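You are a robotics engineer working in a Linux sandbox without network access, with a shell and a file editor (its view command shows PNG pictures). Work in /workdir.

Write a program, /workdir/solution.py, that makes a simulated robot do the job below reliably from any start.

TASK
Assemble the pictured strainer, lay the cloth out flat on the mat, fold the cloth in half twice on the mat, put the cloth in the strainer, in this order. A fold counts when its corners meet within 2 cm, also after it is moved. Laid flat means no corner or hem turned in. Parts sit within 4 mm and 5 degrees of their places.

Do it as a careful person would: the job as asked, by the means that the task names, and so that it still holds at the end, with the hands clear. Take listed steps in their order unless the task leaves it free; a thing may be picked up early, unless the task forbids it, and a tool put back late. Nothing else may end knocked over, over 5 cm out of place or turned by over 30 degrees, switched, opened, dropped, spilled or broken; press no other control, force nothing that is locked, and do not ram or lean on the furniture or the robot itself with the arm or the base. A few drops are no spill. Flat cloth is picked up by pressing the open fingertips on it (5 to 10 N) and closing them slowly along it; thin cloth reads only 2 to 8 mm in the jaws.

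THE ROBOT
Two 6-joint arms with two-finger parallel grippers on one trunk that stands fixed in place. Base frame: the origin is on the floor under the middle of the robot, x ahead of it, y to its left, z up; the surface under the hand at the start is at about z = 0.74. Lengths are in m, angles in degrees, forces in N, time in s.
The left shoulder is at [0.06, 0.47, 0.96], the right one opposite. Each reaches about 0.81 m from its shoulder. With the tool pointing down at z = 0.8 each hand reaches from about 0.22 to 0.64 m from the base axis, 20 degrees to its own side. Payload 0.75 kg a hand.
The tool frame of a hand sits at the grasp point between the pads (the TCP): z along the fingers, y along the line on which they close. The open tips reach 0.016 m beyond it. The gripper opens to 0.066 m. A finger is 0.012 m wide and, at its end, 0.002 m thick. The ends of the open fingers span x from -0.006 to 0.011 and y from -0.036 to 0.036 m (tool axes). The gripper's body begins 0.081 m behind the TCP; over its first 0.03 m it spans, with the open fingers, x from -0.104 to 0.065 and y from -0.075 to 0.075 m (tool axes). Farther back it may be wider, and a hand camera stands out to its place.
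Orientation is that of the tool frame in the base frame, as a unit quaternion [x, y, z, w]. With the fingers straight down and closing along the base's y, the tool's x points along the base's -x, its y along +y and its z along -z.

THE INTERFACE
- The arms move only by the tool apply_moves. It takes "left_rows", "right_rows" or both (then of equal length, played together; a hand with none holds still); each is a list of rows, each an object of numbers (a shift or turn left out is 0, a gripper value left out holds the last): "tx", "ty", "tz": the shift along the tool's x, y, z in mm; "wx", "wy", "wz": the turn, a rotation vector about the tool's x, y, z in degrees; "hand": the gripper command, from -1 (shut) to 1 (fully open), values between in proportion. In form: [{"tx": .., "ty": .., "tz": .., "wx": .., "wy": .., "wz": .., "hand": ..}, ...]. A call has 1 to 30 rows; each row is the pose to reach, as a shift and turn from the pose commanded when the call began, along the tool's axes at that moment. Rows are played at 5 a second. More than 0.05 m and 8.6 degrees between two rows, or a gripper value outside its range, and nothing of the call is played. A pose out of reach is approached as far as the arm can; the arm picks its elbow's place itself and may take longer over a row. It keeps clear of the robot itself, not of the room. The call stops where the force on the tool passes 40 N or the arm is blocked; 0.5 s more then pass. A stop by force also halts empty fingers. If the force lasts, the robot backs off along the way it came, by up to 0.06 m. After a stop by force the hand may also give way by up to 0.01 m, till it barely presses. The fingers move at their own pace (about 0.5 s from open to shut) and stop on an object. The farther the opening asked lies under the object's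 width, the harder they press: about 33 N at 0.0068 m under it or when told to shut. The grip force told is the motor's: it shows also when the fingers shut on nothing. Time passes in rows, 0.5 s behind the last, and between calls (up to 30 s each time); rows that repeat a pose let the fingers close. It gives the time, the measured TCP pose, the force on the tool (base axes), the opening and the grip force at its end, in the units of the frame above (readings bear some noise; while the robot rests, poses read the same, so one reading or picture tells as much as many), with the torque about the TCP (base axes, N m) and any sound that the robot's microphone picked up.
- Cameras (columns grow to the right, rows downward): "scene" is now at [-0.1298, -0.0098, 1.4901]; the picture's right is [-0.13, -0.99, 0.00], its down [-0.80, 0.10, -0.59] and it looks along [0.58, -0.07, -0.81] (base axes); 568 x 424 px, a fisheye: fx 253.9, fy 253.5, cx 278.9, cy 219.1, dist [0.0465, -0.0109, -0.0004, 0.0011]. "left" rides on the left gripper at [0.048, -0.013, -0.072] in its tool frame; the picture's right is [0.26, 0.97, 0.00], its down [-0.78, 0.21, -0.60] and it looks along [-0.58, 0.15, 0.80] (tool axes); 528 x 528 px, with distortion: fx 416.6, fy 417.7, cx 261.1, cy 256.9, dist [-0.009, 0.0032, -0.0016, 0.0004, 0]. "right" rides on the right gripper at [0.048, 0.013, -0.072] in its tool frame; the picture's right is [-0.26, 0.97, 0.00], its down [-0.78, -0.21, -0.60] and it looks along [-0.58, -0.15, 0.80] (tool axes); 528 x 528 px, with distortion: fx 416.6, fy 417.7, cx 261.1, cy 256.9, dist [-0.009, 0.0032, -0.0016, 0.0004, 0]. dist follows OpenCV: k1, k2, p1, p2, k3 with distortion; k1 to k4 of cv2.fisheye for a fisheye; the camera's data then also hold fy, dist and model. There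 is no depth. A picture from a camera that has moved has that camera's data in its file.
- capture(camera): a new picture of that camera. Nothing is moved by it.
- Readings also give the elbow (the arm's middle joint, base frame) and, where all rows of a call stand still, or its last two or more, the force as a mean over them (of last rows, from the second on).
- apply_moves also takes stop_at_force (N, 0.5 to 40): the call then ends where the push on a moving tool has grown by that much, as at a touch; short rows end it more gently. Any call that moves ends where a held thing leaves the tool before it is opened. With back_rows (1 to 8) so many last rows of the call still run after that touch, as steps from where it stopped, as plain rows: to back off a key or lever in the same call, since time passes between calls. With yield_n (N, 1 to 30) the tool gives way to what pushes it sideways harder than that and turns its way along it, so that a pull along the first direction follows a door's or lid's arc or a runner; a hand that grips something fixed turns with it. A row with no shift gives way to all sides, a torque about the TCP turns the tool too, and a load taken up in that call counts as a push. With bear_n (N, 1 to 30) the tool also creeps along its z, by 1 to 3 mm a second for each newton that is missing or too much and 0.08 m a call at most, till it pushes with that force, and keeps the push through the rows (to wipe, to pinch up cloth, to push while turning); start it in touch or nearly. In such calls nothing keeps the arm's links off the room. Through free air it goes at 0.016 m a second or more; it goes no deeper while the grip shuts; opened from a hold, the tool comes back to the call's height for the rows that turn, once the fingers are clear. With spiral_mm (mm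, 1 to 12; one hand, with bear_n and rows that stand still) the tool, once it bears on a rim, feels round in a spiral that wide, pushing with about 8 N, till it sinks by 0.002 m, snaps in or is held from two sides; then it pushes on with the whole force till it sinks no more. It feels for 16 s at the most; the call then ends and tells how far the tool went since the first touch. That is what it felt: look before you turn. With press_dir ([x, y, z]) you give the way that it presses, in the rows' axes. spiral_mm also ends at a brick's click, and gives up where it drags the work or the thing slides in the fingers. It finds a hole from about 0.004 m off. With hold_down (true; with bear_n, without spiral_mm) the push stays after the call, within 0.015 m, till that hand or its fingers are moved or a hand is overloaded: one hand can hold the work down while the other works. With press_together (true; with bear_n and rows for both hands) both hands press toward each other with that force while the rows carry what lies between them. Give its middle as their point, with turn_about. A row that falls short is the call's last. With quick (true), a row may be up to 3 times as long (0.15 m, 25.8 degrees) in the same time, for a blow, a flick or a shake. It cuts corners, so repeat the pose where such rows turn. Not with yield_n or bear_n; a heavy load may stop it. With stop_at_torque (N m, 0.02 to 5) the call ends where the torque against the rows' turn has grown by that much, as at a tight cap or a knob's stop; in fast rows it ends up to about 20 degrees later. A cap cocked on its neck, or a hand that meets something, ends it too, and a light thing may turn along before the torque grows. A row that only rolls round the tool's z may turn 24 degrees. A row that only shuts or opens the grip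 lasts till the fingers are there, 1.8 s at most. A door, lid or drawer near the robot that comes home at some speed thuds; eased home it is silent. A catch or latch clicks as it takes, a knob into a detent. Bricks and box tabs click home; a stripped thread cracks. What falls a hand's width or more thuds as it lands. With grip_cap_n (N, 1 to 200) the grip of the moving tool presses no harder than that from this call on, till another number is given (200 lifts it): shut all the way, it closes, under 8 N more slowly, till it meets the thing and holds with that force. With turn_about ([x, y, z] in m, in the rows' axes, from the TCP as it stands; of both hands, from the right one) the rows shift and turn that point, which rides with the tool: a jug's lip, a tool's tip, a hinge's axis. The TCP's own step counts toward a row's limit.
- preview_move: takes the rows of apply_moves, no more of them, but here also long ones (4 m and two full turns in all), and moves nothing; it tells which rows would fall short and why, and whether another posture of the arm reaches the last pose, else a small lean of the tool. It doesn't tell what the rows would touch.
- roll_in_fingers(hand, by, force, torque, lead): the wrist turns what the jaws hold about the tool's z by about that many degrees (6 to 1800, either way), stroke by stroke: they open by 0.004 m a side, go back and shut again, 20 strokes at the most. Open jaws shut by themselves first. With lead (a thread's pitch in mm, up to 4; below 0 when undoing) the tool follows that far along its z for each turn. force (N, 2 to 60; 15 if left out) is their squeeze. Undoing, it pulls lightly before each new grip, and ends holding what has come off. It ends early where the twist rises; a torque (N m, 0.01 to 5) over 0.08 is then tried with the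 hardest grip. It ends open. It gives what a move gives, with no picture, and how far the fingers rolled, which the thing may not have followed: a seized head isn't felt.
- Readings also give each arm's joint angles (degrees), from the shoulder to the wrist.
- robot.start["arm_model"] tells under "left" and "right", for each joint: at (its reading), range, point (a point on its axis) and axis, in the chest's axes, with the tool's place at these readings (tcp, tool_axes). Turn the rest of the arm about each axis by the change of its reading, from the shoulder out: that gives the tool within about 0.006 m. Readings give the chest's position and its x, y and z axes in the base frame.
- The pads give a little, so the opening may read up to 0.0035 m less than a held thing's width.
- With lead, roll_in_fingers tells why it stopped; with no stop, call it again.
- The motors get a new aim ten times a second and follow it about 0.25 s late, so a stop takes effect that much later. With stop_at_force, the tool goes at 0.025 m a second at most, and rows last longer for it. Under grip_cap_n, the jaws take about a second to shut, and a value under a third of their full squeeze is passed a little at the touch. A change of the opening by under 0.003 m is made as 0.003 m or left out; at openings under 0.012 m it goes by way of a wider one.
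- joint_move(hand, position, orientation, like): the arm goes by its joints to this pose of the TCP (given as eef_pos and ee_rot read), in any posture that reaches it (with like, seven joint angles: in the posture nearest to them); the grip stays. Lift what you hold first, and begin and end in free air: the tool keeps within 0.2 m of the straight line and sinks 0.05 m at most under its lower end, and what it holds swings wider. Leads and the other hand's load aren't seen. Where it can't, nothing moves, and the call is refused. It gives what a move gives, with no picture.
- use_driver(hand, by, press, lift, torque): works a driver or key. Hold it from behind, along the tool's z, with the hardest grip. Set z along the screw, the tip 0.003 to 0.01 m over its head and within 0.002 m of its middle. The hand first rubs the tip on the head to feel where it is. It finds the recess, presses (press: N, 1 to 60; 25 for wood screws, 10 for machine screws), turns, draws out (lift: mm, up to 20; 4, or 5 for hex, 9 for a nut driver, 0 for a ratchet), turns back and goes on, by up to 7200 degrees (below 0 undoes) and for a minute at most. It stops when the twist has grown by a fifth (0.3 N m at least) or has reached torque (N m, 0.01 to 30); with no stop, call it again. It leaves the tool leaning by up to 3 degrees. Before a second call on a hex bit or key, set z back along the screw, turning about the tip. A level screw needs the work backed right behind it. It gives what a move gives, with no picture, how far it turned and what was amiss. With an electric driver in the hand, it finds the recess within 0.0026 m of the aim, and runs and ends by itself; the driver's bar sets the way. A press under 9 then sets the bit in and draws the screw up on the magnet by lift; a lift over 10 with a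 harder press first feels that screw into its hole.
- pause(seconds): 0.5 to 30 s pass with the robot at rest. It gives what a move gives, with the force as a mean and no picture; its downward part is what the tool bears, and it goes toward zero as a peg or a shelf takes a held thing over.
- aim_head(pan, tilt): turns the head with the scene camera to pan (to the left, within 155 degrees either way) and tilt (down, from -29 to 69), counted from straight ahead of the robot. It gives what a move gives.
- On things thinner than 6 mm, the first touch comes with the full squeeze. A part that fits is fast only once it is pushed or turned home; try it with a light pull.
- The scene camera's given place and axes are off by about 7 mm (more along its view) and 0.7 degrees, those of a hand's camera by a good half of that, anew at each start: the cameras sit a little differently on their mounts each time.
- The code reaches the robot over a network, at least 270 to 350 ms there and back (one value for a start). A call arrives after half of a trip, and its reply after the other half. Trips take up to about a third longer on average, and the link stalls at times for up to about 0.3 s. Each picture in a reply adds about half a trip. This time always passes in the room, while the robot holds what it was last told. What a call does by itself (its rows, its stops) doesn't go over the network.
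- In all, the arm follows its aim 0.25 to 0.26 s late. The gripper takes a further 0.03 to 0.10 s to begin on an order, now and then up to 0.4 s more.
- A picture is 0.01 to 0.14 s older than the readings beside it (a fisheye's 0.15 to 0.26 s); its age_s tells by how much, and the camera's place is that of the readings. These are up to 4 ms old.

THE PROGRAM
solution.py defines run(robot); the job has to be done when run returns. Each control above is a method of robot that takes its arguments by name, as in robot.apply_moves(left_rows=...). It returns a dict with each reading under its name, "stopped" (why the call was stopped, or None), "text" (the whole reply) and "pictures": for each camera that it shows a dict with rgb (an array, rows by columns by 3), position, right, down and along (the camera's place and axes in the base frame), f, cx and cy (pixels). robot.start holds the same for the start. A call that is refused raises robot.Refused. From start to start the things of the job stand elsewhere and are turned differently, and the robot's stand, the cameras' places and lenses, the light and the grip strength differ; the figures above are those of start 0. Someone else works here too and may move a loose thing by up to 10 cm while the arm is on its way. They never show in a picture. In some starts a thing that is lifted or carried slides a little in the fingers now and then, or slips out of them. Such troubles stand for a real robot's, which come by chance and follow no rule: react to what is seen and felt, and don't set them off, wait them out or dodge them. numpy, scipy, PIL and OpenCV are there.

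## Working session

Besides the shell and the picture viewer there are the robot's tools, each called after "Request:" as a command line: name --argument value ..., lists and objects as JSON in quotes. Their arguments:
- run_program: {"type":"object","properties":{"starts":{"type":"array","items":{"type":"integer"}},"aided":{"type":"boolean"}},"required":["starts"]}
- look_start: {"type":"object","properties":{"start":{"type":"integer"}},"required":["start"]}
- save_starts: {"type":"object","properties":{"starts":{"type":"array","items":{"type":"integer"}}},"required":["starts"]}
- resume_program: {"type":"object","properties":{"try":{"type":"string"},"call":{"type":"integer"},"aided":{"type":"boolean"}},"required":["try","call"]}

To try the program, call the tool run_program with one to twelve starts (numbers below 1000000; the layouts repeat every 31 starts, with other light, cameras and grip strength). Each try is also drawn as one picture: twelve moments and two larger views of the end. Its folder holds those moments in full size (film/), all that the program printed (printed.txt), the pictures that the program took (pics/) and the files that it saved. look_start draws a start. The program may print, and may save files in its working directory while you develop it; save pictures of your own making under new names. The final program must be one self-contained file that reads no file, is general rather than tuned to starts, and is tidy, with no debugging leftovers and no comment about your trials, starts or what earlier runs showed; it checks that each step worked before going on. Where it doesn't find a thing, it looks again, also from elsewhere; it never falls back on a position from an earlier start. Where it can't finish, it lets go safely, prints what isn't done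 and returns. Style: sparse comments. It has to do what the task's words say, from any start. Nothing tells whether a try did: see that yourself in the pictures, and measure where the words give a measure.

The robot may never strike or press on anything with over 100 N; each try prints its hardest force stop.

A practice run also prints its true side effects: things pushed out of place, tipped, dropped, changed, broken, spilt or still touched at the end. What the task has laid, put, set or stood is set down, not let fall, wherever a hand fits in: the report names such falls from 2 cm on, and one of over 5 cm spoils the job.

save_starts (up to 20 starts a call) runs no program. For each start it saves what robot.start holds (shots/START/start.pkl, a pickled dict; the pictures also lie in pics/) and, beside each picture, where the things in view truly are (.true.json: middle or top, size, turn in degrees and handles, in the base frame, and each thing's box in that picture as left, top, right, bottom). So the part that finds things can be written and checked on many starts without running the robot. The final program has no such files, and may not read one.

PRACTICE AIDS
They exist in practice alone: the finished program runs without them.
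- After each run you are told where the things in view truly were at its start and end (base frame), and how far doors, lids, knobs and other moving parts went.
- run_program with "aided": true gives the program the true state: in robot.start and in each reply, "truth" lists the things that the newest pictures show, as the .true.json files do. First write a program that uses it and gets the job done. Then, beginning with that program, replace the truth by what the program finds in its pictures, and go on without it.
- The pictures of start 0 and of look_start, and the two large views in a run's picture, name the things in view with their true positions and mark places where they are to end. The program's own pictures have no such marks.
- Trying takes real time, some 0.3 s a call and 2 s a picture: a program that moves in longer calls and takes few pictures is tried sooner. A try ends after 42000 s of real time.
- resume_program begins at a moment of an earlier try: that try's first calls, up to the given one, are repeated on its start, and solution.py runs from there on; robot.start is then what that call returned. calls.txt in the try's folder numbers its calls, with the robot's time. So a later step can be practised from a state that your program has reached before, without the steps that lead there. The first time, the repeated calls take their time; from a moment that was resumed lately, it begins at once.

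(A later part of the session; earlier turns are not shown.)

```bash
cd /workdir && cat src/90_main.py src/85_dbg.py && cat build.py && cat fl.sh
```

```text
# ---------------------------------------------------------------- the job

STEPS = ['assemble the strainer', 'lay the cloth flat', 'fold the cloth twice', 'put the cloth in the strainer']


def do_laundry(work, done):
    """A cloth that does not come out neatly is laid flat again; each time the limits are eased a little."""
    work.last_seen = work.find()
    for ease in (0, 0.001, 0.003, 0.006, 0.02):
        del done[1:]
        ease = max(ease, DBG['ease'])  # DBG
        sight = work.spread(work.last_seen, work.loose)
        dbg_cloth('FLAT', work)  # DBG
        done.append(STEPS[1])
        work.attempt(work.find_strainer)
        sight = work.fold_twice(sight, ease)
        if sight and is_folded(sight, 2, ease):
            done.append(STEPS[2])
            work.attempt(work.find_strainer)
            if work.stow(sight, ease) and work.lies_in_sieve():
                dbg('FINISHED')  # DBG
                if DBG['t'] < 1100: DBG.update(limit=DBG['again']); continue  # DBG
                return done.append(STEPS[3])
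        dbg('AGAIN', ease); DBG.update(limit=DBG['again'])  # DBG
    raise Failed('the cloth did not come out neatly')


def run(robot):
    rig, done = Rig(robot), []
    try:
        mat = calibrate(rig)
        sieve = assemble(rig, mat)
        done.append(STEPS[0])
        dbg_keep(rig, mat, sieve)  # DBG
        do_laundry(Laundry(rig, mat, sieve), done)
    except (Failed, robot.Refused) as trouble:
        dbg('FAILED', traceback.format_exc())  # DBG
        print(f'Stopped because {trouble}. Not done: {", ".join(STEPS[len(done):])}.')
    with contextlib.suppress(Failed, robot.Refused):
        rig.park()

# ---- debugging (development builds only)
import pickle, time, os, traceback, gc, ctypes
LIBC = ctypes.CDLL(None); LIBC.mallopt(-3, 131072); LIBC.mallopt(-1, 131072); LIBC.mallopt(-8, 1)
DBG = dict(pics_on=True, zed=None, hems=0, limit=1450, again=1350, ease=0.01, calls=[], notes=[], t=0.0, truth={}, n=0, pics=0, file=None, draw=os.environ.get('DRAW'))
P = {}
VARIANTS = {}
np.set_printoptions(suppress=True, precision=4, linewidth=200)


def dbg(*a):
    if DBG['file'] is None:
        DBG['file'] = open(os.environ.get('DBGLOG', 'dbg.txt'), 'w')
    print(f"[{DBG['n']} {DBG['t']:.0f}s p{DBG['pics']}]", *[np.round(x, 4) if isinstance(x, (float, np.ndarray)) else x for x in a], file=DBG['file'], flush=True)


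def note(tag, **k):
    DBG['notes'].append((tag, DBG['n'], k))


def dbg_view(view):
    view.index = DBG['pics']
    note('view', index=view.index, T=view.T, arm=view.arm.name if view.arm else None, cloth=DBG['truth'].get('cloth'))


def dbg_play(rig, paths, forces, last):
    if rig.stopped:
        dbg('STOPPED', rig.stopped)
    for arm in paths:
        if last:
            note('play', arm=arm.name, goal=arm.goal, q=arm.q, aim=arm.aim, way=arm.way, bias=arm.bias, n=len(paths[arm]), force=(forces or {}).get(arm), T=arm.tool(), G=arm.tool(arm.goal), width=arm.width)


def dbg_fit(pairs, T, seen, agree):
    if DBG['draw']:
        ims = {}
        for (shape, view), e in zip(pairs, seen):
            k = 3 if view.fisheye else 1.5
            if view not in ims:
                ims[view] = cv2.resize(np.ascontiguousarray(view.raw[..., ::-1]), None, fx=k, fy=k, interpolation=cv2.INTER_CUBIC)
            for pts, col in ((shape.outline(view, T)[1], (255, 0, 0)), (e[1], (0, 0, 255))):
                for u in pts:
                    cv2.circle(ims[view], tuple(int(x) for x in np.clip(((u + .5) * k - .5) * 8, -9999, 99999)), 9, col, -1, cv2.LINE_AA, 3)
        DBG['fits'] = DBG.get('fits', 0) + 1
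        for view, im in ims.items():
            cv2.putText(im, f'{agree:.2f}', (5, 40), 0, 0.8, (0, 255, 255), 2)
            cv2.imwrite(f"{DBG['draw']}/fit_{DBG['fits']:03d}_{view.index:03d}.png", im)


def mm(d):
    return np.round(np.asarray(d) * ([1000] * 3 + [57.3] * 3)[:np.shape(d)[-1]], 1)


def dbg_image(name, im):
    if DBG['draw']:
        cv2.imwrite(f"{DBG['draw']}/{name}_{DBG['pics']:03d}.png", im)


def truth(name):
    return DBG['truth'].get(name)


class Recorder:
    def __init__(s, robot):
        s.robot, s.start, s.Refused = robot, robot.start, robot.Refused
        s.keep(robot.start)

    def keep(s, r):
        DBG['t'] = r.get('time_s', DBG['t'])
        names = {t['name'] for t in r.get('truth') or []}
        for n in names:
            DBG['truth'][n] = [t for t in r['truth'] if t['name'] == n]

    def __getattr__(s, name):
        def call(**k):
            try:
                r = getattr(s.robot, name)(**k)
            except s.Refused as e:
                DBG['calls'].append((name, k, str(e))); dbg('REFUSED', name, e)
                raise
            if name == 'capture':
                gc.collect(); LIBC.malloc_trim(0)
            DBG['n'] += 1; DBG["pics"] += len(r.get("pictures", {})); s.keep(r)
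            DBG['calls'].append((name, k, {a: (b if a != 'pictures' else {c: {x: y for x, y in p.items() if x != 'rgb'} for c, p in b.items()}) for a, b in r.items()}))
            if 'sound' in r['text'] or 'heard' in r['text']:
                dbg('SOUND', [l for l in r['text'].split('\n') if 'sound' in l or 'heard' in l])
            return r
        return call


def recorded(fn):
    def run(robot):
        t0 = time.process_time()
        if not robot.start['time_s']:
            P.update(VARIANTS.get(which(robot), {})); dbg('VARIANT', P)
        try:
            fn(Recorder(robot))
        except Overtime:
            dbg('OVERTIME')
        except BaseException:
            dbg(traceback.format_exc())
            raise
        finally:
            dbg('cpu', time.process_time() - t0)
            if not os.environ.get('DBGLOG'):
                pickle.dump((robot.start, DBG['calls'], DBG['notes']), open('log.pkl', 'wb'))
    return run



def last_force(arm):
    return [c for c in DBG['calls'] if not isinstance(c[2], str)][-1][2].get(arm.name + '_ft_force')


def dbg_sight(s):
    note('sight', views=[v.index for v in s.views], centre=s.plan.points[s.plan.shape[0] // 2, s.plan.shape[1] // 2], cloth=DBG['truth'].get('cloth'))
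    if DBG['draw']:
        ims = []
        for v in s.views:
            rgb, seen = s.plan.map(v, v.rgb)
            im = np.ascontiguousarray(np.uint8(np.clip(rgb * seen[..., None], 0, 255))[..., ::-1])
            c = np.round(s.plan.cell(s.outline)).astype(int)
            im[c[:, 0], c[:, 1]] = (255, 0, 0)
            ims.append(im[::-1, ::-1])
        cv2.imwrite(f"{DBG['draw']}/sight_{DBG['pics']:03d}.png", np.hstack(ims))


SIGS = {0: (.275, .09, 1.066), 1: (.363, .208, 1.044), 2: (.418, .251, .985), 3: (.281, .069, 1.068), 4: (.328, .13, .984), 5: (.343, .087, 1.006), 6: (.333, .12, 1.039), 7: (.328, .132, 1.026), 8: (.275, .091, 1.062), 9: (.324, .144, 1.061), 10: (.336, .111, 1.033), 11: (.355, .221, 1.027), 12: (.374, .239, .985), 13: (.322, .146, 1.0), 14: (.321, .15, 1.04), 15: (.261, .126, 1.073)}


def which(robot):
    return min(SIGS, key=lambda s: norm(np.array(SIGS[s]) - robot.start['left_eef_pos']))


def true_corners(mat):
    c = np.array(truth('cloth')[0]['own_corners'])
    return apply(mat, c - truth('mat')[0]['top'])


def show(tag, mat):
    c = true_corners(mat)
    dbg(tag, 'open', truth('cloth')[0]['lies_open'], 'top', truth('cloth')[0]['top_z'], np.round((c - [0, mat[1, 3], MAT_TOP]) * 1000).astype(int).tolist(),
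        'sides', np.round(norm(c - np.roll(c, -1, 0)) * 1000).astype(int))
    return c


def restore(robot):
    import zlib, base64
    states = pickle.loads(zlib.decompress(base64.b64decode(STATES)))
    st = states[min(states, key=lambda k: abs(k - robot.start['time_s']))] if robot.start['time_s'] else states[-1 - which(robot)]
    rig = Rig.__new__(Rig)
    rig.robot, rig.stopped, rig.holding = robot, None, []
    rig.left, rig.right = rig.arms = Arm.__new__(Arm), Arm.__new__(Arm)
    rig.scene_error, rig.scene_balance = st['scene']
    for arm, name in zip(rig.arms, ('left', 'right')):
        arm.lens = (np.array([417., 417.]), np.array([261., 257.]))
        arm.__dict__.update(st['arms'][name])
    rig.rest(0.5)
    for arm in rig.arms:
        arm.goal, arm.lost = arm.q, True
    DBG['truth'] = {**st['truth'], **DBG['truth']}
    dbg('restored', st['start'])
    note('cal', mat=st['mat'], cams={a.name: (a.balance, a.fingers) for a in rig.arms} | {'scene': (rig.scene_balance, None)}, true_mat=np.array(truth('mat')[0]['top']))
    return rig, st['mat'], st['sieve']



def dbg_cloth(tag, work, pairs=None):
    if not truth('cloth'):
        return
    c = true_corners(work.mat)
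    DBG['corners'] = c
    if pairs is None:
        return show(tag, work.mat)
    dbg(tag, 'open', truth('cloth')[0]['lies_open'], 'gaps', [(mm(c[a] - c[b]).round().astype(int).tolist(), int(round((c[a, 2] - MAT_TOP) * 1000))) for a, b in pairs],
        'most', int(1000 * norm(c[:, None] - c[None]).max()), mm(c - [0, work.mat[1, 3], MAT_TOP]).round().astype(int).tolist())


def dbg_ids(work, p, count=1):
    return np.argsort(norm(true_corners(work.mat)[:, :2] - p[:2]))[:count].tolist() if truth('cloth') else [0] * count


def dbg_off(work, p):
    return int(1000 * norm(true_corners(work.mat)[:, :2] - p[:2]).min()) if truth('cloth') else -1


def dbg_widths(work):
    return [round(arm.width * 1000, 1) for arm in work.rig.arms]


class Overtime(Exception):
    pass


def dbg_time():
    if DBG['t'] > DBG['limit'] or os.path.exists('/workdir/STOP'):
        raise Overtime


def dbg_pairs(work, crease, closing):
    """Each corner on one side of the crease with the corner nearest to its mirror image."""
    if not truth('cloth'):
        return []
    c, n = true_corners(work.mat), toward(closing)
    side = (c - crease) @ n
    order = np.argsort(side)
    mirror = c - 2 * side[:, None] * n
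    a, b = order[:2]; p, q = order[2:]
    return [(a, p), (b, q)] if norm(mirror[a] - c[p]) + norm(mirror[b] - c[q]) < norm(mirror[a] - c[q]) + norm(mirror[b] - c[p]) else [(a, q), (b, p)]


def dbg_flat(work):
    c = true_corners(work.mat)
    return truth('cloth')[0]['lies_open'] >= 0.94 and norm(c - np.roll(c, -1, 0)).min() > 0.244 and np.ptp(norm(c - np.roll(c, -1, 0))) < 0.025


def dbg_mark(work, quad):
    if truth('cloth'):
        nl, nr, fr, fl = [dbg_ids(work, p)[0] for p in quad]
        DBG['zed'] = (nl, fl), (nr, fr)
        dbg_cloth('marked', work)


def dbg_layers(tag, work):
    """Held pair, free pair (top minus bottom), held minus free, heights from the bottom layer up."""
    if not truth('cloth') or not DBG['zed']:
        return dbg('Z', tag, dbg_widths(work))
    c = true_corners(work.mat)
    (hb, ht), (fb, ft) = DBG['zed']
    i = lambda v: np.round(np.asarray(v) * 1000).astype(int).tolist()
    held, free = (c[hb] + c[ht]) / 2, (c[fb] + c[ft]) / 2
    dbg('Z', tag, 'held', i(c[ht] - c[hb]), 'free', i(c[ft] - c[fb]), 'h-f', i(held - free), 'h', i(held[:2] - [work.middle[0] - MAT_HALF, work.middle[1]]),
        'z', i(c[[fb, ft, ht, hb], 2] - MAT_TOP), 'most', int(1000 * norm(c[:, None] - c[None]).max()), dbg_widths(work))


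def dbg_trouble(step):
    def run(*a):
        try:
            return step(*a)
        except Overtime:
            raise
        except Exception as e:
            dbg('TROUBLE', repr(e), [f.name for f in traceback.extract_tb(e.__traceback__)][1:])
            raise
    return run


def dbg_lower_tip(arm):
    return round(1000 * (apply(arm.tool(), [[0, y * (arm.width / 2 + 0.002), TIP] for y in (1, -1)])[:, 2].min() - TABLE), 1)


def dbg_keep(rig, mat, sieve):
    dbg('ASSEMBLED')
    if not os.environ.get('DBGLOG'):
        pickle.dump((DBG['t'], dict(start=which(rig.robot), scene=(rig.scene_error, rig.scene_balance), arms={a.name: dict(a.__dict__) for a in rig.arms},
                                    mat=mat, sieve=sieve, truth=DBG['truth'])), open('state.pkl', 'wb'))
    note('cal', mat=mat, cams={a.name: (a.balance, a.fingers) for a in rig.arms} | {'scene': (rig.scene_balance, None)}, true_mat=truth('mat') and np.array(truth('mat')[0]['top']))


def dbg_bite(work, arm):
    """The corners near the fingertips, in the tool's axes from the tips."""
    if truth('cloth'):
        c = apply(inverse(arm.tool()), true_corners(work.mat)) - [0, 0, TIP]
        dbg('bite', arm.name, np.round(c[norm(c) < 0.06] * 1000).astype(int).tolist())
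"""build.py MAIN [final | RUN:CALL...]: concatenates src/ with the given main into solution.py; starts embed stored calibrations"""
import sys,glob,re,pickle,zlib,base64
main=sys.argv[1]; final=sys.argv[2:]==['final']
parts=[f for f in sorted(glob.glob('/workdir/src/[0-8]*.py')) if not(final and 'dbg' in f)]+main.split('+')
s=''.join(open(f).read() for f in parts)
if final: s=''.join(l for l in s.splitlines(True) if not l.rstrip().endswith('# DBG')); s=re.sub(r'\n{4,}','\n\n\n',s).rstrip()+'\n'
else:
    states={}
    for spec in sys.argv[2:]:
        if spec=='fresh':
            for g in glob.glob('/workdir/state/*.pkl'):
                st=pickle.load(open(g,'rb'))[1]; states[-1-st['start']]=dict(st,truth={'mat':st['truth']['mat']})
            continue
        run,call=spec.split(':'); t=[float(l.split()[1]) for l in open(f'/workdir/runs/{run}/calls.txt') if l.split()[0]==call][0]
        states[t]=pickle.load(open(f"/workdir/state/{re.search(r'start([0-9]+)',run)[1]}.pkl",'rb'))[1]
    s+='\n\nrun = recorded(run)\nSTATES = '+repr(base64.b64encode(zlib.compress(pickle.dumps(states))).decode())+'\n'
open('/workdir/solution.py','w').write(s); compile(s,'solution.py','exec')
#!/bin/bash
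# fl.sh RUN_startN : the log from FLAT on, short
sed -n '/FLAT/,$p' runs/$1/dbg.txt | sed 's/np.float64//g' | grep -v -E "drawn|Z D |\] draw |cpu|sieve 0|strainer|DONE run True|pressed|marked|leans|turn strip|pulled open|STEP|OVERTIME|\] set |Z both|Z laid|Z opened|Z offered" | sed 's/, /,/g; s/ p[0-9]*\]/&/' | cut -c1-${2:-170}
```

```bash
cd /workdir && cat src/60_cloth_vision.py src/70_cloth.py
```

```text
# ---------------------------------------------------------------- seeing the cloth

SIDE = 0.27
TABLE_EDGE = 0.236
STRIPE = 0.035
Corner = collections.namedtuple('Corner', 'place inward angle doubt index')


def stripes(view):
    return ramp(view.red, 0.2, 0.5) * ramp(view.blue, -0.36, -0.26) * ~view.dark


def paleness(view):
    glare = ramp(blur(np.float32(view.raw[..., 0]), 1), 238, 248)
    return ramp(view.blue, -0.34, -0.25) * np.maximum(ramp(view.red, -0.07, -0.01) * ramp(view.blue, 0.03, -0.02), glare) * ~view.dark


def linen(view):
    """How much each pixel looks like the cloth. Paper is told from it by being a little bluer."""
    pale = paleness(view)
    plain = (pale > 0.9) & (view.red < 0.1)
    striped = plain & (blur(stripes(view), 3) > 0.02)
    if striped.sum() < 30:
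        return pale
    bluer = view.blue - np.median(view.blue[striped]) - 0.03 * ramp(np.float32(view.raw[..., 1]), 232, 250)
    paper = plain & (blur((bluer - 0.036) * plain, 2.5) > 0)
    paper = cv2.morphologyEx(np.uint8(paper), cv2.MORPH_OPEN, disc(2))
    count, labels, stats, _ = cv2.connectedComponentsWithStats(paper)
    sheets = np.isin(labels, np.flatnonzero(stats[:, cv2.CC_STAT_AREA] > 500)) & (paper > 0)
    return pale * (1 - cv2.dilate(np.uint8(sheets), disc(3)))


def bright(view):
    """Which pixels are about as bright as the cloth: that tells it from the grey floor and the sieve's mesh."""
    light, near = view.light + view.red, blur(stripes(view) * linen(view), 3) > 0.1
    return light > np.percentile(light[near], 60) - 0.5 if near.any() else ~view.dark


def cloth_places(view):
    """Where the scene camera shows bright, faintly striped patches on the table, the likeliest first."""
    plan = Plan([0.51, 0, TABLE + 0.015], 0.28, 0.67, 0.003)
    pale, red, light, seen = plan.map(view, linen(view), view.red, view.light)
    patch = cv2.morphologyEx(np.uint8((pale > 0.5) & (light > np.median(light[seen]) + 0.1)), cv2.MORPH_OPEN, disc(3))
    count, labels, _, middles = cv2.connectedComponentsWithStats(patch)
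    lines = ramp(red - cv2.morphologyEx(red, cv2.MORPH_OPEN, disc(3)), 0.03, 0.1) * cv2.erode(patch, disc(2))
    weights = np.bincount(labels.ravel(), lines.ravel(), count)
    return [plan.place(middles[i, ::-1]) for i in np.argsort(-weights)[:2] if weights[i] > 3]


def line_through(points):
    """A point on the line that fits the points, and its direction."""
    line = cv2.fitLine(np.float32(points[:, :2] * 1000), cv2.DIST_HUBER, 2, 0.01, 0.001).ravel().astype(float)
    return at(line[2:] / 1000, points[0, 2]), at(line[:2], 0)


def crossing(a, b):
    return a[0] + a[1] * np.linalg.lstsq(np.c_[a[1], -b[1]], b[0] - a[0], rcond=None)[0][0]


class Sight:
    """The cloth's footprint as the views show it."""

    def __init__(self, views, centre, mat, half=0.3, step=0.001):
        self.views = views  # DBG
        for view in views:
            hands = cv2.morphologyEx(np.uint8(view.dark), cv2.MORPH_OPEN, disc(6))
            view.hidden = view.hidden | (cv2.dilate(hands, disc(8)) > 0)
        self.plan = plan = Plan(centre + UP * 0.001, half, half, step)
        in_sieve = centre[2] > MAT_TOP + 0.01
        on_table = (plan.points[..., 0] > TABLE_EDGE + 0.008) & ~in_sieve
        likeness = np.where(in_sieve | (square_distance(mat, plan.points) < MAT_HALF - 0.003), hull(plan, views, paleness), hull(plan, views, linen))
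        likeness = likeness * np.maximum(hull(plan, views, bright), on_table)
        mask = cv2.morphologyEx(np.uint8(blur(likeness, 1) > 0.5), cv2.MORPH_OPEN, disc((0.004 if in_sieve else 0.002) / step))
        mask = cv2.morphologyEx(mask, cv2.MORPH_CLOSE, disc(0.003 / step))
        self.maps = [plan.map(view, stripes(view), view.light) for view in views]
        self.red, seen = np.max([(red * seen, seen) for red, _, seen in self.maps], 0)
        count, labels = cv2.connectedComponents(mask)
        weights = np.bincount(labels.ravel(), self.red.ravel() * mask.ravel(), count)
        mask = np.uint8((labels == np.argmax(weights)) & (mask > 0))
        contours = cv2.findContours(mask, cv2.RETR_EXTERNAL, cv2.CHAIN_APPROX_NONE)[0]
        self.mask = cv2.drawContours(mask, contours, -1, 1, -1) > 0
        self.outline = plan.place(contours[0][:, 0, ::-1]) if contours else np.zeros((0, 3))
        self.points = plan.points[self.mask]
        self.area = self.mask.sum() * (step / SIDE) ** 2
        self.found = self.area > 0.06 and weights.max() * step ** 2 > 5e-5
        self.middle = (self.points.min(0) + self.points.max(0)) / 2 if self.found else centre
        self.seen = cv2.erode(np.uint8(seen), disc(3), borderValue=0)
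        self.seen_by_all = cv2.erode(np.uint8(np.min([seen for _, _, seen in self.maps] or [seen], 0)), disc(3))
        self.whole = self.found and plan.read(self.seen, self.outline).mean() > 0.995
        dbg_sight(self)  # DBG

    def inward(self, p, radius=0.03):
        near = self.points[norm(self.points[:, :2] - p[:2]) < radius]
        return unit(at(near.mean(0) - p, 0))

    def gap(self, p):
        return norm(self.outline[:, :2] - p[:2]).min()

    def walk(self, start, steps):
        return self.outline[(start + np.asarray(steps)) % len(self.outline)]

    def shading(self, p):
        """How unevenly the cloth round p is lit: little where it lies flat."""
        near = (norm(self.plan.points[..., :2] - p[:2]) < 0.022) & (cv2.erode(np.uint8(self.mask), disc(1)) > 0)
        samples = [light[near & seen & (red < 0.05)] for red, light, seen in self.maps]
        return np.mean([sample.std() for sample in samples if len(sample) > 40] or [0.1])

    def unlike_corner(self, place, inward):
        """How poorly the stripes near place match those of the cloth's corners, which have one beside either hem."""
        along = np.arange(0.006, 0.034, 0.002)[:, None]
        misfits = []
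        for u, v in itertools.permutations([spin(45) @ inward, spin(-45) @ inward]):
            stripe = max(self.plan.read(self.red, place + u * along + v * (gap + slope * (along - 0.006))).mean()
                         - abs(gap - STRIPE) / 0.04 - 0.7 * abs(slope)
                         for gap in STRIPE + np.linspace(-0.01, 0.01, 11) for slope in np.linspace(-0.3, 0.3, 7))
            margin = self.plan.read(self.red, place + u * along + v * np.arange(0.003, 0.022, 0.002)[:, None, None]).mean()
            misfits.append(1.8 * (1 - max(stripe, 0)) + 15 * min(margin, 0.1))
        return min(misfits)

    def corners(self):
        """The convex corners of the outline, those most like a corner of flat cloth first."""
        out, reach = self.outline, 22
        back, ahead = unit(np.roll(out, reach, 0) - out), unit(np.roll(out, -reach, 0) - out)
        sharpness = np.where(self.plan.read(self.mask, out + unit(back + ahead) * 0.006) > 0.5, (back * ahead).sum(1), -1)
        found = []
        for i in np.flatnonzero((sharpness >= maximum_filter1d(sharpness, 2 * reach, mode='wrap')) & (sharpness > -0.7)):
            legs = [self.walk(i, way * np.arange(6, 34)) for way in (1, -1)]
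            lines = [line_through(leg) for leg in legs]
            ways = [way * np.sign(way @ (leg[-1] - leg[0])) for (_, way), leg in zip(lines, legs)]
            angle, place = np.degrees(np.arccos(np.clip(ways[0] @ ways[1], -1, 1))), crossing(*lines)
            blunt, inward = min(self.gap(place), 0.015), unit(ways[0] + ways[1])
            place = place if blunt < 0.005 else out[i]
            doubt = (max(angle - 90, 0) / 29 + blunt / 0.03 + min(self.shading(out[i]), 0.1) / 0.042 + self.unlike_corner(place, inward)
                     + 3 * (self.plan.read(self.seen, place[None])[0] < 0.5))
            found.append(Corner(place, inward, angle, doubt, i))
        return sorted(found, key=lambda corner: corner.doubt)

    def legs(self, corner):
        """The points up to which the outline runs straight from the corner, both ways."""
        for way in (1, -1):
            walk = self.walk(corner.index, way * np.arange(130))
            bows = [np.abs(np.cross(walk[:n] - corner.place, unit(walk[n] - corner.place))[:, 2]).max() for n in range(20, 130)]
            yield walk[19 + np.argmax(np.r_[bows, 1] > 0.005)]

    def off_hem(self, a, b):
        """How far the outline between two corners is from being a straight edge as long as the cloth's side."""
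        count = wrap(b.index - a.index, len(self.outline))
        edge = self.walk(a.index, np.arange(abs(count) + 1, dtype=int) * int(np.sign(count)))
        bow = np.abs(np.cross(edge - a.place, unit(b.place - a.place))[:, 2]).max()
        return abs(norm(b.place - a.place) - SIDE) + bow

    def pairs(self):
        """Pairs of corners that may be neighbouring corners of the cloth, with their doubts, the likeliest first."""
        found = [(a.doubt + b.doubt + min(self.off_hem(a, b) / 0.02, 2), a, b) for a, b in itertools.combinations(self.corners, 2)
                 if 0.14 < norm(a.place - b.place) < SIDE + 0.025]
        return sorted(found, key=lambda pair: pair[0])

    def fitted(self, box):
        """The crossings of four straight lines along the outline, near the sides of the box."""
        for band in (0.03, 0.012, 0.008):
            lines = []
            for a, b in zip(box, np.roll(box, -1, 0)):
                along, across = ((self.outline - a) @ np.c_[unit(b - a), np.cross(unit(b - a), UP)]).T
                near = self.outline[(np.abs(across) < band) & (np.abs(along - norm(b - a) / 2) < 0.42 * norm(b - a))]
                lines.append(line_through(np.r_[near, [a, b]]))
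            box = np.array([crossing(lines[i - 1], lines[i]) for i in range(4)])
        return box

    def quad(self):
        """The corners of the four-sided figure that fits the outline: near left, near right, far right and far left."""
        box = self.fitted(np.array([at(p, self.plan.z) for p in cv2.boxPoints(cv2.minAreaRect(np.float32(self.outline[:, :2])))]))
        slant = wrap(heading(box[0] + box[1] - box[2] - box[3]) + 12, 90) - 12
        return np.array(sorted(box, key=lambda p: (heading(p - box.mean(0)) - slant - 90) % 360))

    def rectangle(self, trust=1.0):
        """The quad's corners as the outline has them, its sides, and how far the outline strays from it (times trust where a view is blocked)."""
        quad = self.quad()
        ends = list(zip(quad, np.roll(quad, -1, 0)))
        marks = np.concatenate([np.linspace(a, b, 60) for a, b in ends])
        distances = norm(marks[:, None, :2] - self.outline[None, :, :2])
        weights = np.maximum(self.plan.read(self.seen_by_all, np.r_[self.outline, marks]), trust)
        stray = (np.r_[distances.min(0), distances.min(1)] * weights).max()
        places = [corner.place for corner in self.corners]
        corners = np.array([min(places + [p], key=lambda q: norm(q - p) or 0.012) for p in quad])
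        return corners, np.array([norm(b - a) for a, b in ends]), stray


# ---------------------------------------------------------------- handling the cloth

PRESS = 6.0
EMPTY = 0.0007
FIRM = 0.0014
LEANS = np.array([np.zeros(3)] + [toward(way) * size for size in range(4, 62, 4) for way in range(0, 360, 30)])
# The open fingertips close along a heading and meet at the spot, while the hand slides that way by so much.
# Slack is how far the heading may be changed; another try is made so much farther along it.
Pinch = collections.namedtuple('Pinch', 'spot closing opening slide slack creep press', defaults=(0, 0, 0, PRESS))
# Letting go: the hands' lean, how far they open, how far they then sweep on, and how far they rise while opening.
Release = collections.namedtuple('Release', 'lean opening sweep lift')
PLAIN, LOW, SWEEP = Release(0, 0.03, 0, 0), Release(0, 0.04, 0, -0.007), Release(30, 0.016, 0.028, 0.005)


def upright(T):
    """A tool's lean, as a rotation vector in degrees, and its orientation without it."""
    lean = unit(np.cross(T[:3, 2], UP)) * np.degrees(np.arccos(min(1, -T[2, 2])))
    return lean, turn(-np.radians(lean)) @ T[:3, :3]


def pairings(options):
    """Choices of one (cost, poses...) for each arm in which the arms keep apart: their costs and first poses, cheapest first."""
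    for choice in sorted(itertools.product(*options.values()), key=lambda c: sum(option[0] for option in c)):
        poses = {arm: option[1] for arm, option in zip(options, choice)}
        if len(choice) == 1 or (all(hand_gap(A, B) > 0.011 for A, B in zip(choice[0][1:], choice[1][1:]))
                                and arm_gap({arm: arm.reach(T, margin=-3) for arm, T in poses.items()}) > 0.008):
            yield sum(option[0] for option in choice), poses


def together(options):
    return next(pairings(options), (np.inf, None))


def part(routes, first, end=None):
    return {arm: route[first:end] for arm, route in routes.items()}


def stage(routes, index):
    return {arm: route[index] for arm, route in routes.items()}


def standing(point, R, opening):
    """The pose in which the lowest edge of the fingertips is as high as the point below their middle."""
    return pose(point + UP * (0.006 * abs(R[2, 0]) + opening / 2 * abs(R[2, 1])) - R[:, 2] * TIP, R)


class Handling:
    """Looking at, pinching, carrying and releasing cloth with one hand or both."""

    def __init__(self, rig, mat, sieve):
        self.rig, self.mat = rig, mat
        self.middle = mat[:3, 3]
        self.note_strainer(sieve)

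    def note_strainer(self, sieve):
        dish = sieve @ inverse(SIEVE_SEAT)
        self.sieve = sieve
        self.obstacles = [(DISH, dish), (SIEVE, sieve)] + [(RAIL, dish @ seat) for seat in RAIL_SEATS]

    def ground(self, p):
        if square_distance(self.sieve, p) < 0.101:
            return self.sieve[2, 3] + MESH_HEIGHT
        return MAT_TOP if square_distance(self.mat, p) < MAT_HALF else TABLE

    def crowding(self, T):
        """A cost for a hand close to the strainer, the table or what stands behind the mat; infinite if too close."""
        body = apply(T, HAND.points)
        low = body[body[:, 2] < 0.85]
        room = body[body[:, 0] > 0.22, 2].min(initial=1) - MAT_TOP + 0.005
        if len(low):
            room = min([room] + [shape.distance(S, low) for shape, S in self.obstacles])
        behind = body[body[:, 1] < self.middle[1] + 0.3] - self.middle
        beyond = (behind[:, 0] - MAT_HALF - 0.15 * behind[:, 2]).max(initial=0)
        return np.inf if room < 0.003 else 100 * (max(0, 0.012 - room) + beyond)

    # ------------------------------------------------------------ looking

    def viewpoints(self, arm, centre, radius, yaws):
        """Costs and poses from which the hand camera sees a circle on the table, steeply and whole."""
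        marks = centre + np.array([toward(way) * radius * size for way in range(0, 360, 30) for size in (0.6, 1)])
        found = []
        for yaw, lean, row in itertools.product(yaws, range(-18, 31, 6), (-0.2, -0.1, 0)):
            T = arm.viewpoint(centre, tool_down(yaw, lean), 0.12 + 1.7 * radius, row)
< truncated lines 274-286 >
...s(centre[1]) < 0.2 and together(options)[1]:
            self.rig.go(together(options)[1])
            return Sight([self.rig.look(arm) for arm in options], centre, self.mat)
        views = []
        for arm in sorted(options, key=lambda arm: options[arm][0][0] - arm.side * centre[1] * 10)[:1]:
            turned = [] if self.rig.holding else -arm.side * np.array([55, 43])
            for found in (options[arm], self.viewpoints(arm, centre, radius, turned)):
                for _, T in found[:1]:
                    self.rig.go({arm: T})
                    views.append(self.rig.look(arm))
        if not views:
            raise Failed('no hand camera gets to see the cloth')
        return Sight(views, centre, self.mat)

    def find(self, guess=None, radius=0.19):
        """A sight of the whole cloth."""
        def places():
            if guess is not None:
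                yield guess
            self.rig.park()
            yield from cloth_places(self.rig.look())
            yield from (self.middle + [dx, dy, 0] for dx, dy in ((0.08, 0.33), (0, 0), (-0.05, -0.325), (0, 0.55)))

        for place in places():
            with contextlib.suppress(Failed):
                sight = self.look(place, radius)
                if sight.found and not sight.whole:
                    sight = self.look(sight.middle, 0.22)
                if sight.found:
                    return sight
        raise Failed('the cloth was not found')

    # ------------------------------------------------------------ planning

    def grips(self, arm, pinch, flip):
        """Costs and tool poses for the pinch, with the hand camera on one side of the closing line."""
        found, others = [], [other.tool(other.goal) for other in self.rig.holding]
        for swerve, lean in itertools.product(np.arange(-pinch.slack, pinch.slack + 1, 15), range(-44, 45, 4)):
            closing = pinch.closing + swerve
            end = standing(at(pinch.spot, self.ground(pinch.spot)), tool_down(closing + flip, lean), pinch.opening)
            T = shifted(end, -toward(pinch.closing) * pinch.slide)
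            if all(arm.reach(S, margin=2) is not None for S in (T, backed(T, 0.05), end)) and all(hand_gap(T, S) > 0.015 for S in others):
                cost = abs(swerve) / 15 + abs(lean) / 20 + abs(wrap(closing + flip - arm.bearing(pinch.spot))) / 120 + self.crowding(T)
                found += [(cost, T, end)] * bool(cost < np.inf and self.crowding(end) < np.inf)
        return found

    def holds(self, arm, point, before, swing, lean):
        """Costs and poses with the fingertips at point that follow the pose before, turned by swing and leaned as wanted."""
        leaned, R = upright(before)
        roll = arm.reach(before, margin=-3)[5]
        twists = (0, 9, -9) if abs(roll) > 2.6 else (0,)
        costs = norm(LEANS - lean) / 10 + (norm(LEANS - leaned) / 12) ** 2
        for i, twist in itertools.product(np.argsort(costs), twists):
            S = turn(np.radians(LEANS[i])) @ spin(swing + twist) @ R
            T = pose(point - S[:, 2] * TIP, S)
            joints = arm.reach(T, margin=2)
            if joints is not None and abs(joints[5] - roll) < 2.8 and self.crowding(T) < 2:
                yield costs[i] + abs(twist) / 10, T, nudged(before, difference(T, before) / 2)

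    def plan(self, poses, routes, turns=None, lean=0):
        """Cost and routes of poses that take the fingertips through the points, turning them about the vertical by so many degrees."""
        begin = {arm: arm.reach(T, margin=-3) for arm, T in poses.items()}
        if any(q is None for q in begin.values()):
            return np.inf, None
        total, legs = 0, []
        for i in range(len(next(iter(routes.values())))):
            for count in (1, 20, 90):
                cost, leg = together({arm: list(itertools.islice(self.holds(
                    arm, np.array(routes[arm][i], float), T, np.diff(turns[arm], prepend=0)[i] if turns else 0, lean), count))
                    for arm, T in poses.items()})
                if leg:
                    break
            else:
                dbg('no leg', i, [routes[arm][i] for arm in routes]) if os.environ.get('LEGS') else None  # DBG
                return np.inf, None
            total, poses, legs = total + cost, leg, legs + [leg]
        planned = {arm: [leg[arm] for leg in legs] for arm in poses}
        try:
            self.rig.lines(planned, 0.03, begin)
        except Failed:
            return np.inf, None
        return total / len(legs), planned

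    def choose(self, pinches, routes=None, turns=None):
        """The cost and the poses of the best way to make the pinches and then follow the routes."""
        options = {(arm, flip): self.grips(arm, pinch, flip) for arm, pinch in pinches.items() for flip in (90, -90)}
        best = np.inf, None
        for flips in itertools.product((90, -90), repeat=len(pinches)):
            for cost, poses in itertools.islice(pairings({arm: options[arm, flip] for arm, flip in zip(pinches, flips)}), 0, 12, 4):
                if cost < best[0] and self.way_up(poses):
                    cost += self.plan(poses, routes, turns)[0] if routes else 0
                    best = min(best, (cost, poses), key=lambda b: b[0])
                    if cost < np.inf:
                        break
        return best

    # ------------------------------------------------------------ touching

    def way_up(self, poses, sweep=np.zeros(3)):
        """Routes that take the hands from these poses, after a level sweep, up to a safe height."""
        routes = {}
        for arm, T in poses.items():
            p, back = tips(T) + sweep, at(-T[:3, 2], 0)
            routes[arm] = [p, p + back * 0.02 + UP * 0.035, at(p + back * 0.06, max(SAFE_HEIGHT, p[2] + 0.06))][0 if sweep.any() else 1:]
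        return self.plan(poses, routes)[1]

    def come_down(self, poses, ends, openings):
        """Bring the hands from above, the way they would leave the poses, to the ends; a hand that has no part makes room."""
        rig, above = self.rig, self.way_up(poses)
        if not above:
            raise Failed('the hands do not get down to the cloth')
        if len(poses) + len(rig.holding) == 1:
            rig.park(rig.other(*poses))
        rig.go(stage(above, -1), openings)
        return rig.follow({arm: [above[arm][0], T] for arm, T in ends.items()}, 0.025)

    def pinch(self, pinches, poses, least=FIRM, tries=3, most=FULL_OPEN):
        """Come down on the cloth and pinch it; a hand that gets too little tries again, wider. True if every hand holds some.

        A hand that reads more than most has caught several layers: it tries again, narrower.
        """
        rig, arms = self.rig, list(poses)
        self.come_down(poses, {arm: backed(T, 0.016) for arm, T in poses.items()}, {arm: pinches[arm].opening for arm in arms})
        rig.holding += arms
        for left in reversed(range(tries)):
            if rig.stopped or not self.gather(pinches, poses):
                return False
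            if max(arm.width for arm in arms) > most:
                wider, most = -0.012, FULL_OPEN
            else:
                wider, arms = 0.012, [arm for arm in arms if arm.width < least]
            if not arms or not left:
                break
            pinches = {arm: pinches[arm]._replace(spot=pinches[arm].spot + toward(pinches[arm].closing) * pinches[arm].creep,
                                                  opening=min(pinches[arm].opening + wider, FULL_OPEN)) for arm in arms}
            poses = {arm: shifted(poses[arm], toward(pinches[arm].closing) * pinches[arm].creep) for arm in arms}
            rig.follow({arm: [shifted(arm.tool(arm.goal), UP * 0.004)] for arm in arms}, widths=dict.fromkeys(arms, 0.02))
            rig.follow({arm: [backed(T, 0.016)] for arm, T in poses.items()}, 0.008, widths={arm: pinches[arm].opening for arm in arms})
        return self.has_cloth()

    def smooth(self, strokes, height):
        """Stroke outward over a corner with each shut hand, at that height, press it down and draw it on by the stroke's slide."""
        poses = self.choose(strokes)[1]
        if not poses:
            raise Failed('the hands do not reach the cloth\'s corners')
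        begin = {arm: shifted(T, UP * height - toward(strokes[arm].closing) * 0.03) for arm, T in poses.items()}
        done = (self.come_down(begin, begin, 0.0) and self.rig.follow({arm: [shifted(T, UP * height)] for arm, T in poses.items()}, 0.008)
                and self.gather(strokes, poses))
        self.withdraw(list(poses))
        return done

    def drag(self, routes, opening):
        """Press the fingertips on the cloth at the first poses and draw it through the others, making up for the arms' lag."""
        rig, arms, begin = self.rig, list(routes), stage(routes, 0)
        done = self.come_down(begin, {arm: shifted(T, UP * 0.016) for arm, T in begin.items()}, opening)
        rig.settle(arms, 0.002, 1, 2)
        lead = dict.fromkeys(arms, np.zeros(3))
        for i in [*range(len(routes[arms[0]])), -1]:
            poses = stage(routes, i)
            done = done and rig.follow({arm: [shifted(T, lead[arm])] for arm, T in poses.items()}, 0.008, forces=dict.fromkeys(arms, -4.5 * UP))
            lead = {arm: np.clip(lead[arm] + 0.5 * at(tips(T) - tips(arm.tool()), 0), -0.015, 0.015) for arm, T in poses.items()}
            dbg('drawn', i, [(mm(tips(arm.tool()) - tips(T)).tolist(), last_force(arm)) for arm, T in poses.items()]); dbg_layers('D', self)  # DBG
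        rig.follow({arm: [shifted(arm.tool(), UP * z) for z in (0.002, 0.02)] for arm in arms}, 0.01)
        self.withdraw(arms)
        return done

    def draw(self, spots, middles, swings):
        """Draw the cloth with a shut hand on each spot, so that its middle passes through the points, turned by the swings."""
        pinches = {arm: Pinch(spot, heading(spot - middles[0]), 0, slack=90) for arm, spot in spots.items()}
        points = {arm: [at(p + spin(s) @ (spot - middles[0]), MAT_TOP + 0.008) for p, s in zip(middles[1:], swings[1:])] for arm, spot in spots.items()}
        turns = dict.fromkeys(spots, swings[1:])
        poses = self.choose(pinches, points, turns)[1]
        if not poses:
            raise Failed('the hands do not reach across the cloth')
        routes = self.plan(poses, points, turns)[1]
        dbg('draw', [[int(norm(upright(T)[0])) for T in [poses[arm]] + route] for arm, route in routes.items()])  # DBG
        return self.drag({arm: [standing(at(tips(T), MAT_TOP + 0.002), T[:3, :3], 0.004) for T in [poses[arm]] + route] for arm, route in routes.items()}, 0.0)

    def gather(self, pinches, poses):
        """Press the open fingertips down and close them slowly."""
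        rig, arms = self.rig, list(poses)
        rig.settle(arms, 0.002, 1, 2)
        if not rig.follow({arm: [shifted(T, -UP * 0.001)] for arm, T in poses.items()}, 0.006):
            return False
        rig.play({arm: [arm.goal] * 2 for arm in arms}, None, {arm: np.outer([0.5, 1], -pinches[arm].press * UP) for arm in arms})
        dbg('pressed', [(arm.name, mm(difference(arm.tool(), T)), last_force(arm), np.round(T[:3, 0], 1), int(norm(upright(T)[0]))) for arm, T in poses.items()])  # DBG
        pinches[arms[0]].slide < 0 and dbg_layers('patted', self)  # DBG
        shares = np.linspace(0, 1, 6)[1:]
        slides = {arm: toward(pinches[arm].closing) * pinches[arm].slide for arm in arms}
        routes = {arm: [shifted(T, slides[arm] * s) for s in shares] for arm, T in poses.items()}
        forces = {arm: 50 * slides[arm] - pinches[arm].press * UP for arm in arms}
        widths = {arm: pinch.opening * (1 - shares) for arm, pinch in pinches.items()}
        done = rig.play(rig.lines(routes, 0.05), widths, forces)
        if not done and 'left the tool' in rig.stopped:
            # A first wrinkle that slips from between the fingers ends the call early.
            done = rig.follow(part(routes, -1), widths={arm: widths[arm][-1] for arm in arms}, forces=forces)
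        dbg('pinched', [(arm.name, arm.width, mm(difference(arm.tool(), routes[arm][-1]))[:3]) for arm in arms], [round(pinches[arm].opening * 1000) for arm in arms])  # DBG
        return done

    def has_cloth(self):
        return not self.rig.stopped and all(arm.width > EMPTY for arm in self.rig.holding)

    def held_at(self):
        return {arm: tips(arm.tool(arm.goal)) for arm in self.rig.holding}

    def carry(self, routes, turns=None, step=0.025, lean=0):
        """Take the fingertips through the routes. True if the cloth is still held at the end."""
        planned = self.plan({arm: arm.tool(arm.goal) for arm in routes}, routes, turns, lean)[1]
        if not planned:
            raise Failed('the hands do not reach the cloth\'s place')
        self.rig.follow(planned, step)
        return self.has_cloth()

    def release(self, style=PLAIN, way=np.zeros(3), keep=()):
        """Open while the hands move along way, which unrolls the pinched hem, and rise. The arms in keep hold on."""
        rig = self.rig
        poses, rig.holding = {arm: arm.tool(arm.goal) for arm in rig.holding if arm not in keep}, list(keep)
        way = way * (style.sweep > 0)
        ends = self.plan(poses, {arm: [tips(T) + way * style.opening / 2 + UP * style.lift] for arm, T in poses.items()})[1]
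        paths = rig.lines({arm: [nudged(T, difference(ends[arm][0] if ends else T, T) * s) for s in (1 / 3, 2 / 3, 1)] for arm, T in poses.items()}, 0.05)
        rig.play(paths, {arm: np.linspace(0, style.opening, len(path) + 1)[1:] for arm, path in paths.items()})
        self.withdraw(list(poses), way * style.sweep)

    def withdraw(self, arms, sweep=np.zeros(3)):
        poses = {arm: arm.tool(arm.goal) for arm in arms}
        straight = {arm: [shifted(T, UP * 0.1)] for arm, T in poses.items()}
        self.rig.follow(self.way_up(poses, sweep) or self.way_up(poses) or straight, 0.018)

    def put_down(self):
        """Lower whatever the hands still hold, and let go."""
        points = self.held_at()
        with contextlib.suppress(Failed):
            if max(p[2] for p in points.values()) > MAT_TOP + 0.03:
                low = {arm: np.clip(at(p, 0), self.middle + [-0.12, -0.12, 0.02], self.middle + [0.1, 0.35, 0.02]) for arm, p in points.items()}
                self.carry({arm: [at(low[arm], p[2]), low[arm]] for arm, p in points.items()})
        self.release()

    def attempt(self, step, *arguments):
        """Run a step; what it leaves in the hands is put down. True if it came to its end."""
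        done = False
        dbg_time(); dbg('STEP', step.__name__)  # DBG
        with contextlib.suppress(Failed, self.rig.robot.Refused):
            step = dbg_trouble(step)  # DBG
            done = step(*arguments)
        if self.rig.holding:
            self.put_down()
        dbg('DONE', step.__name__, done, dbg_widths(self))  # DBG
        return done
```

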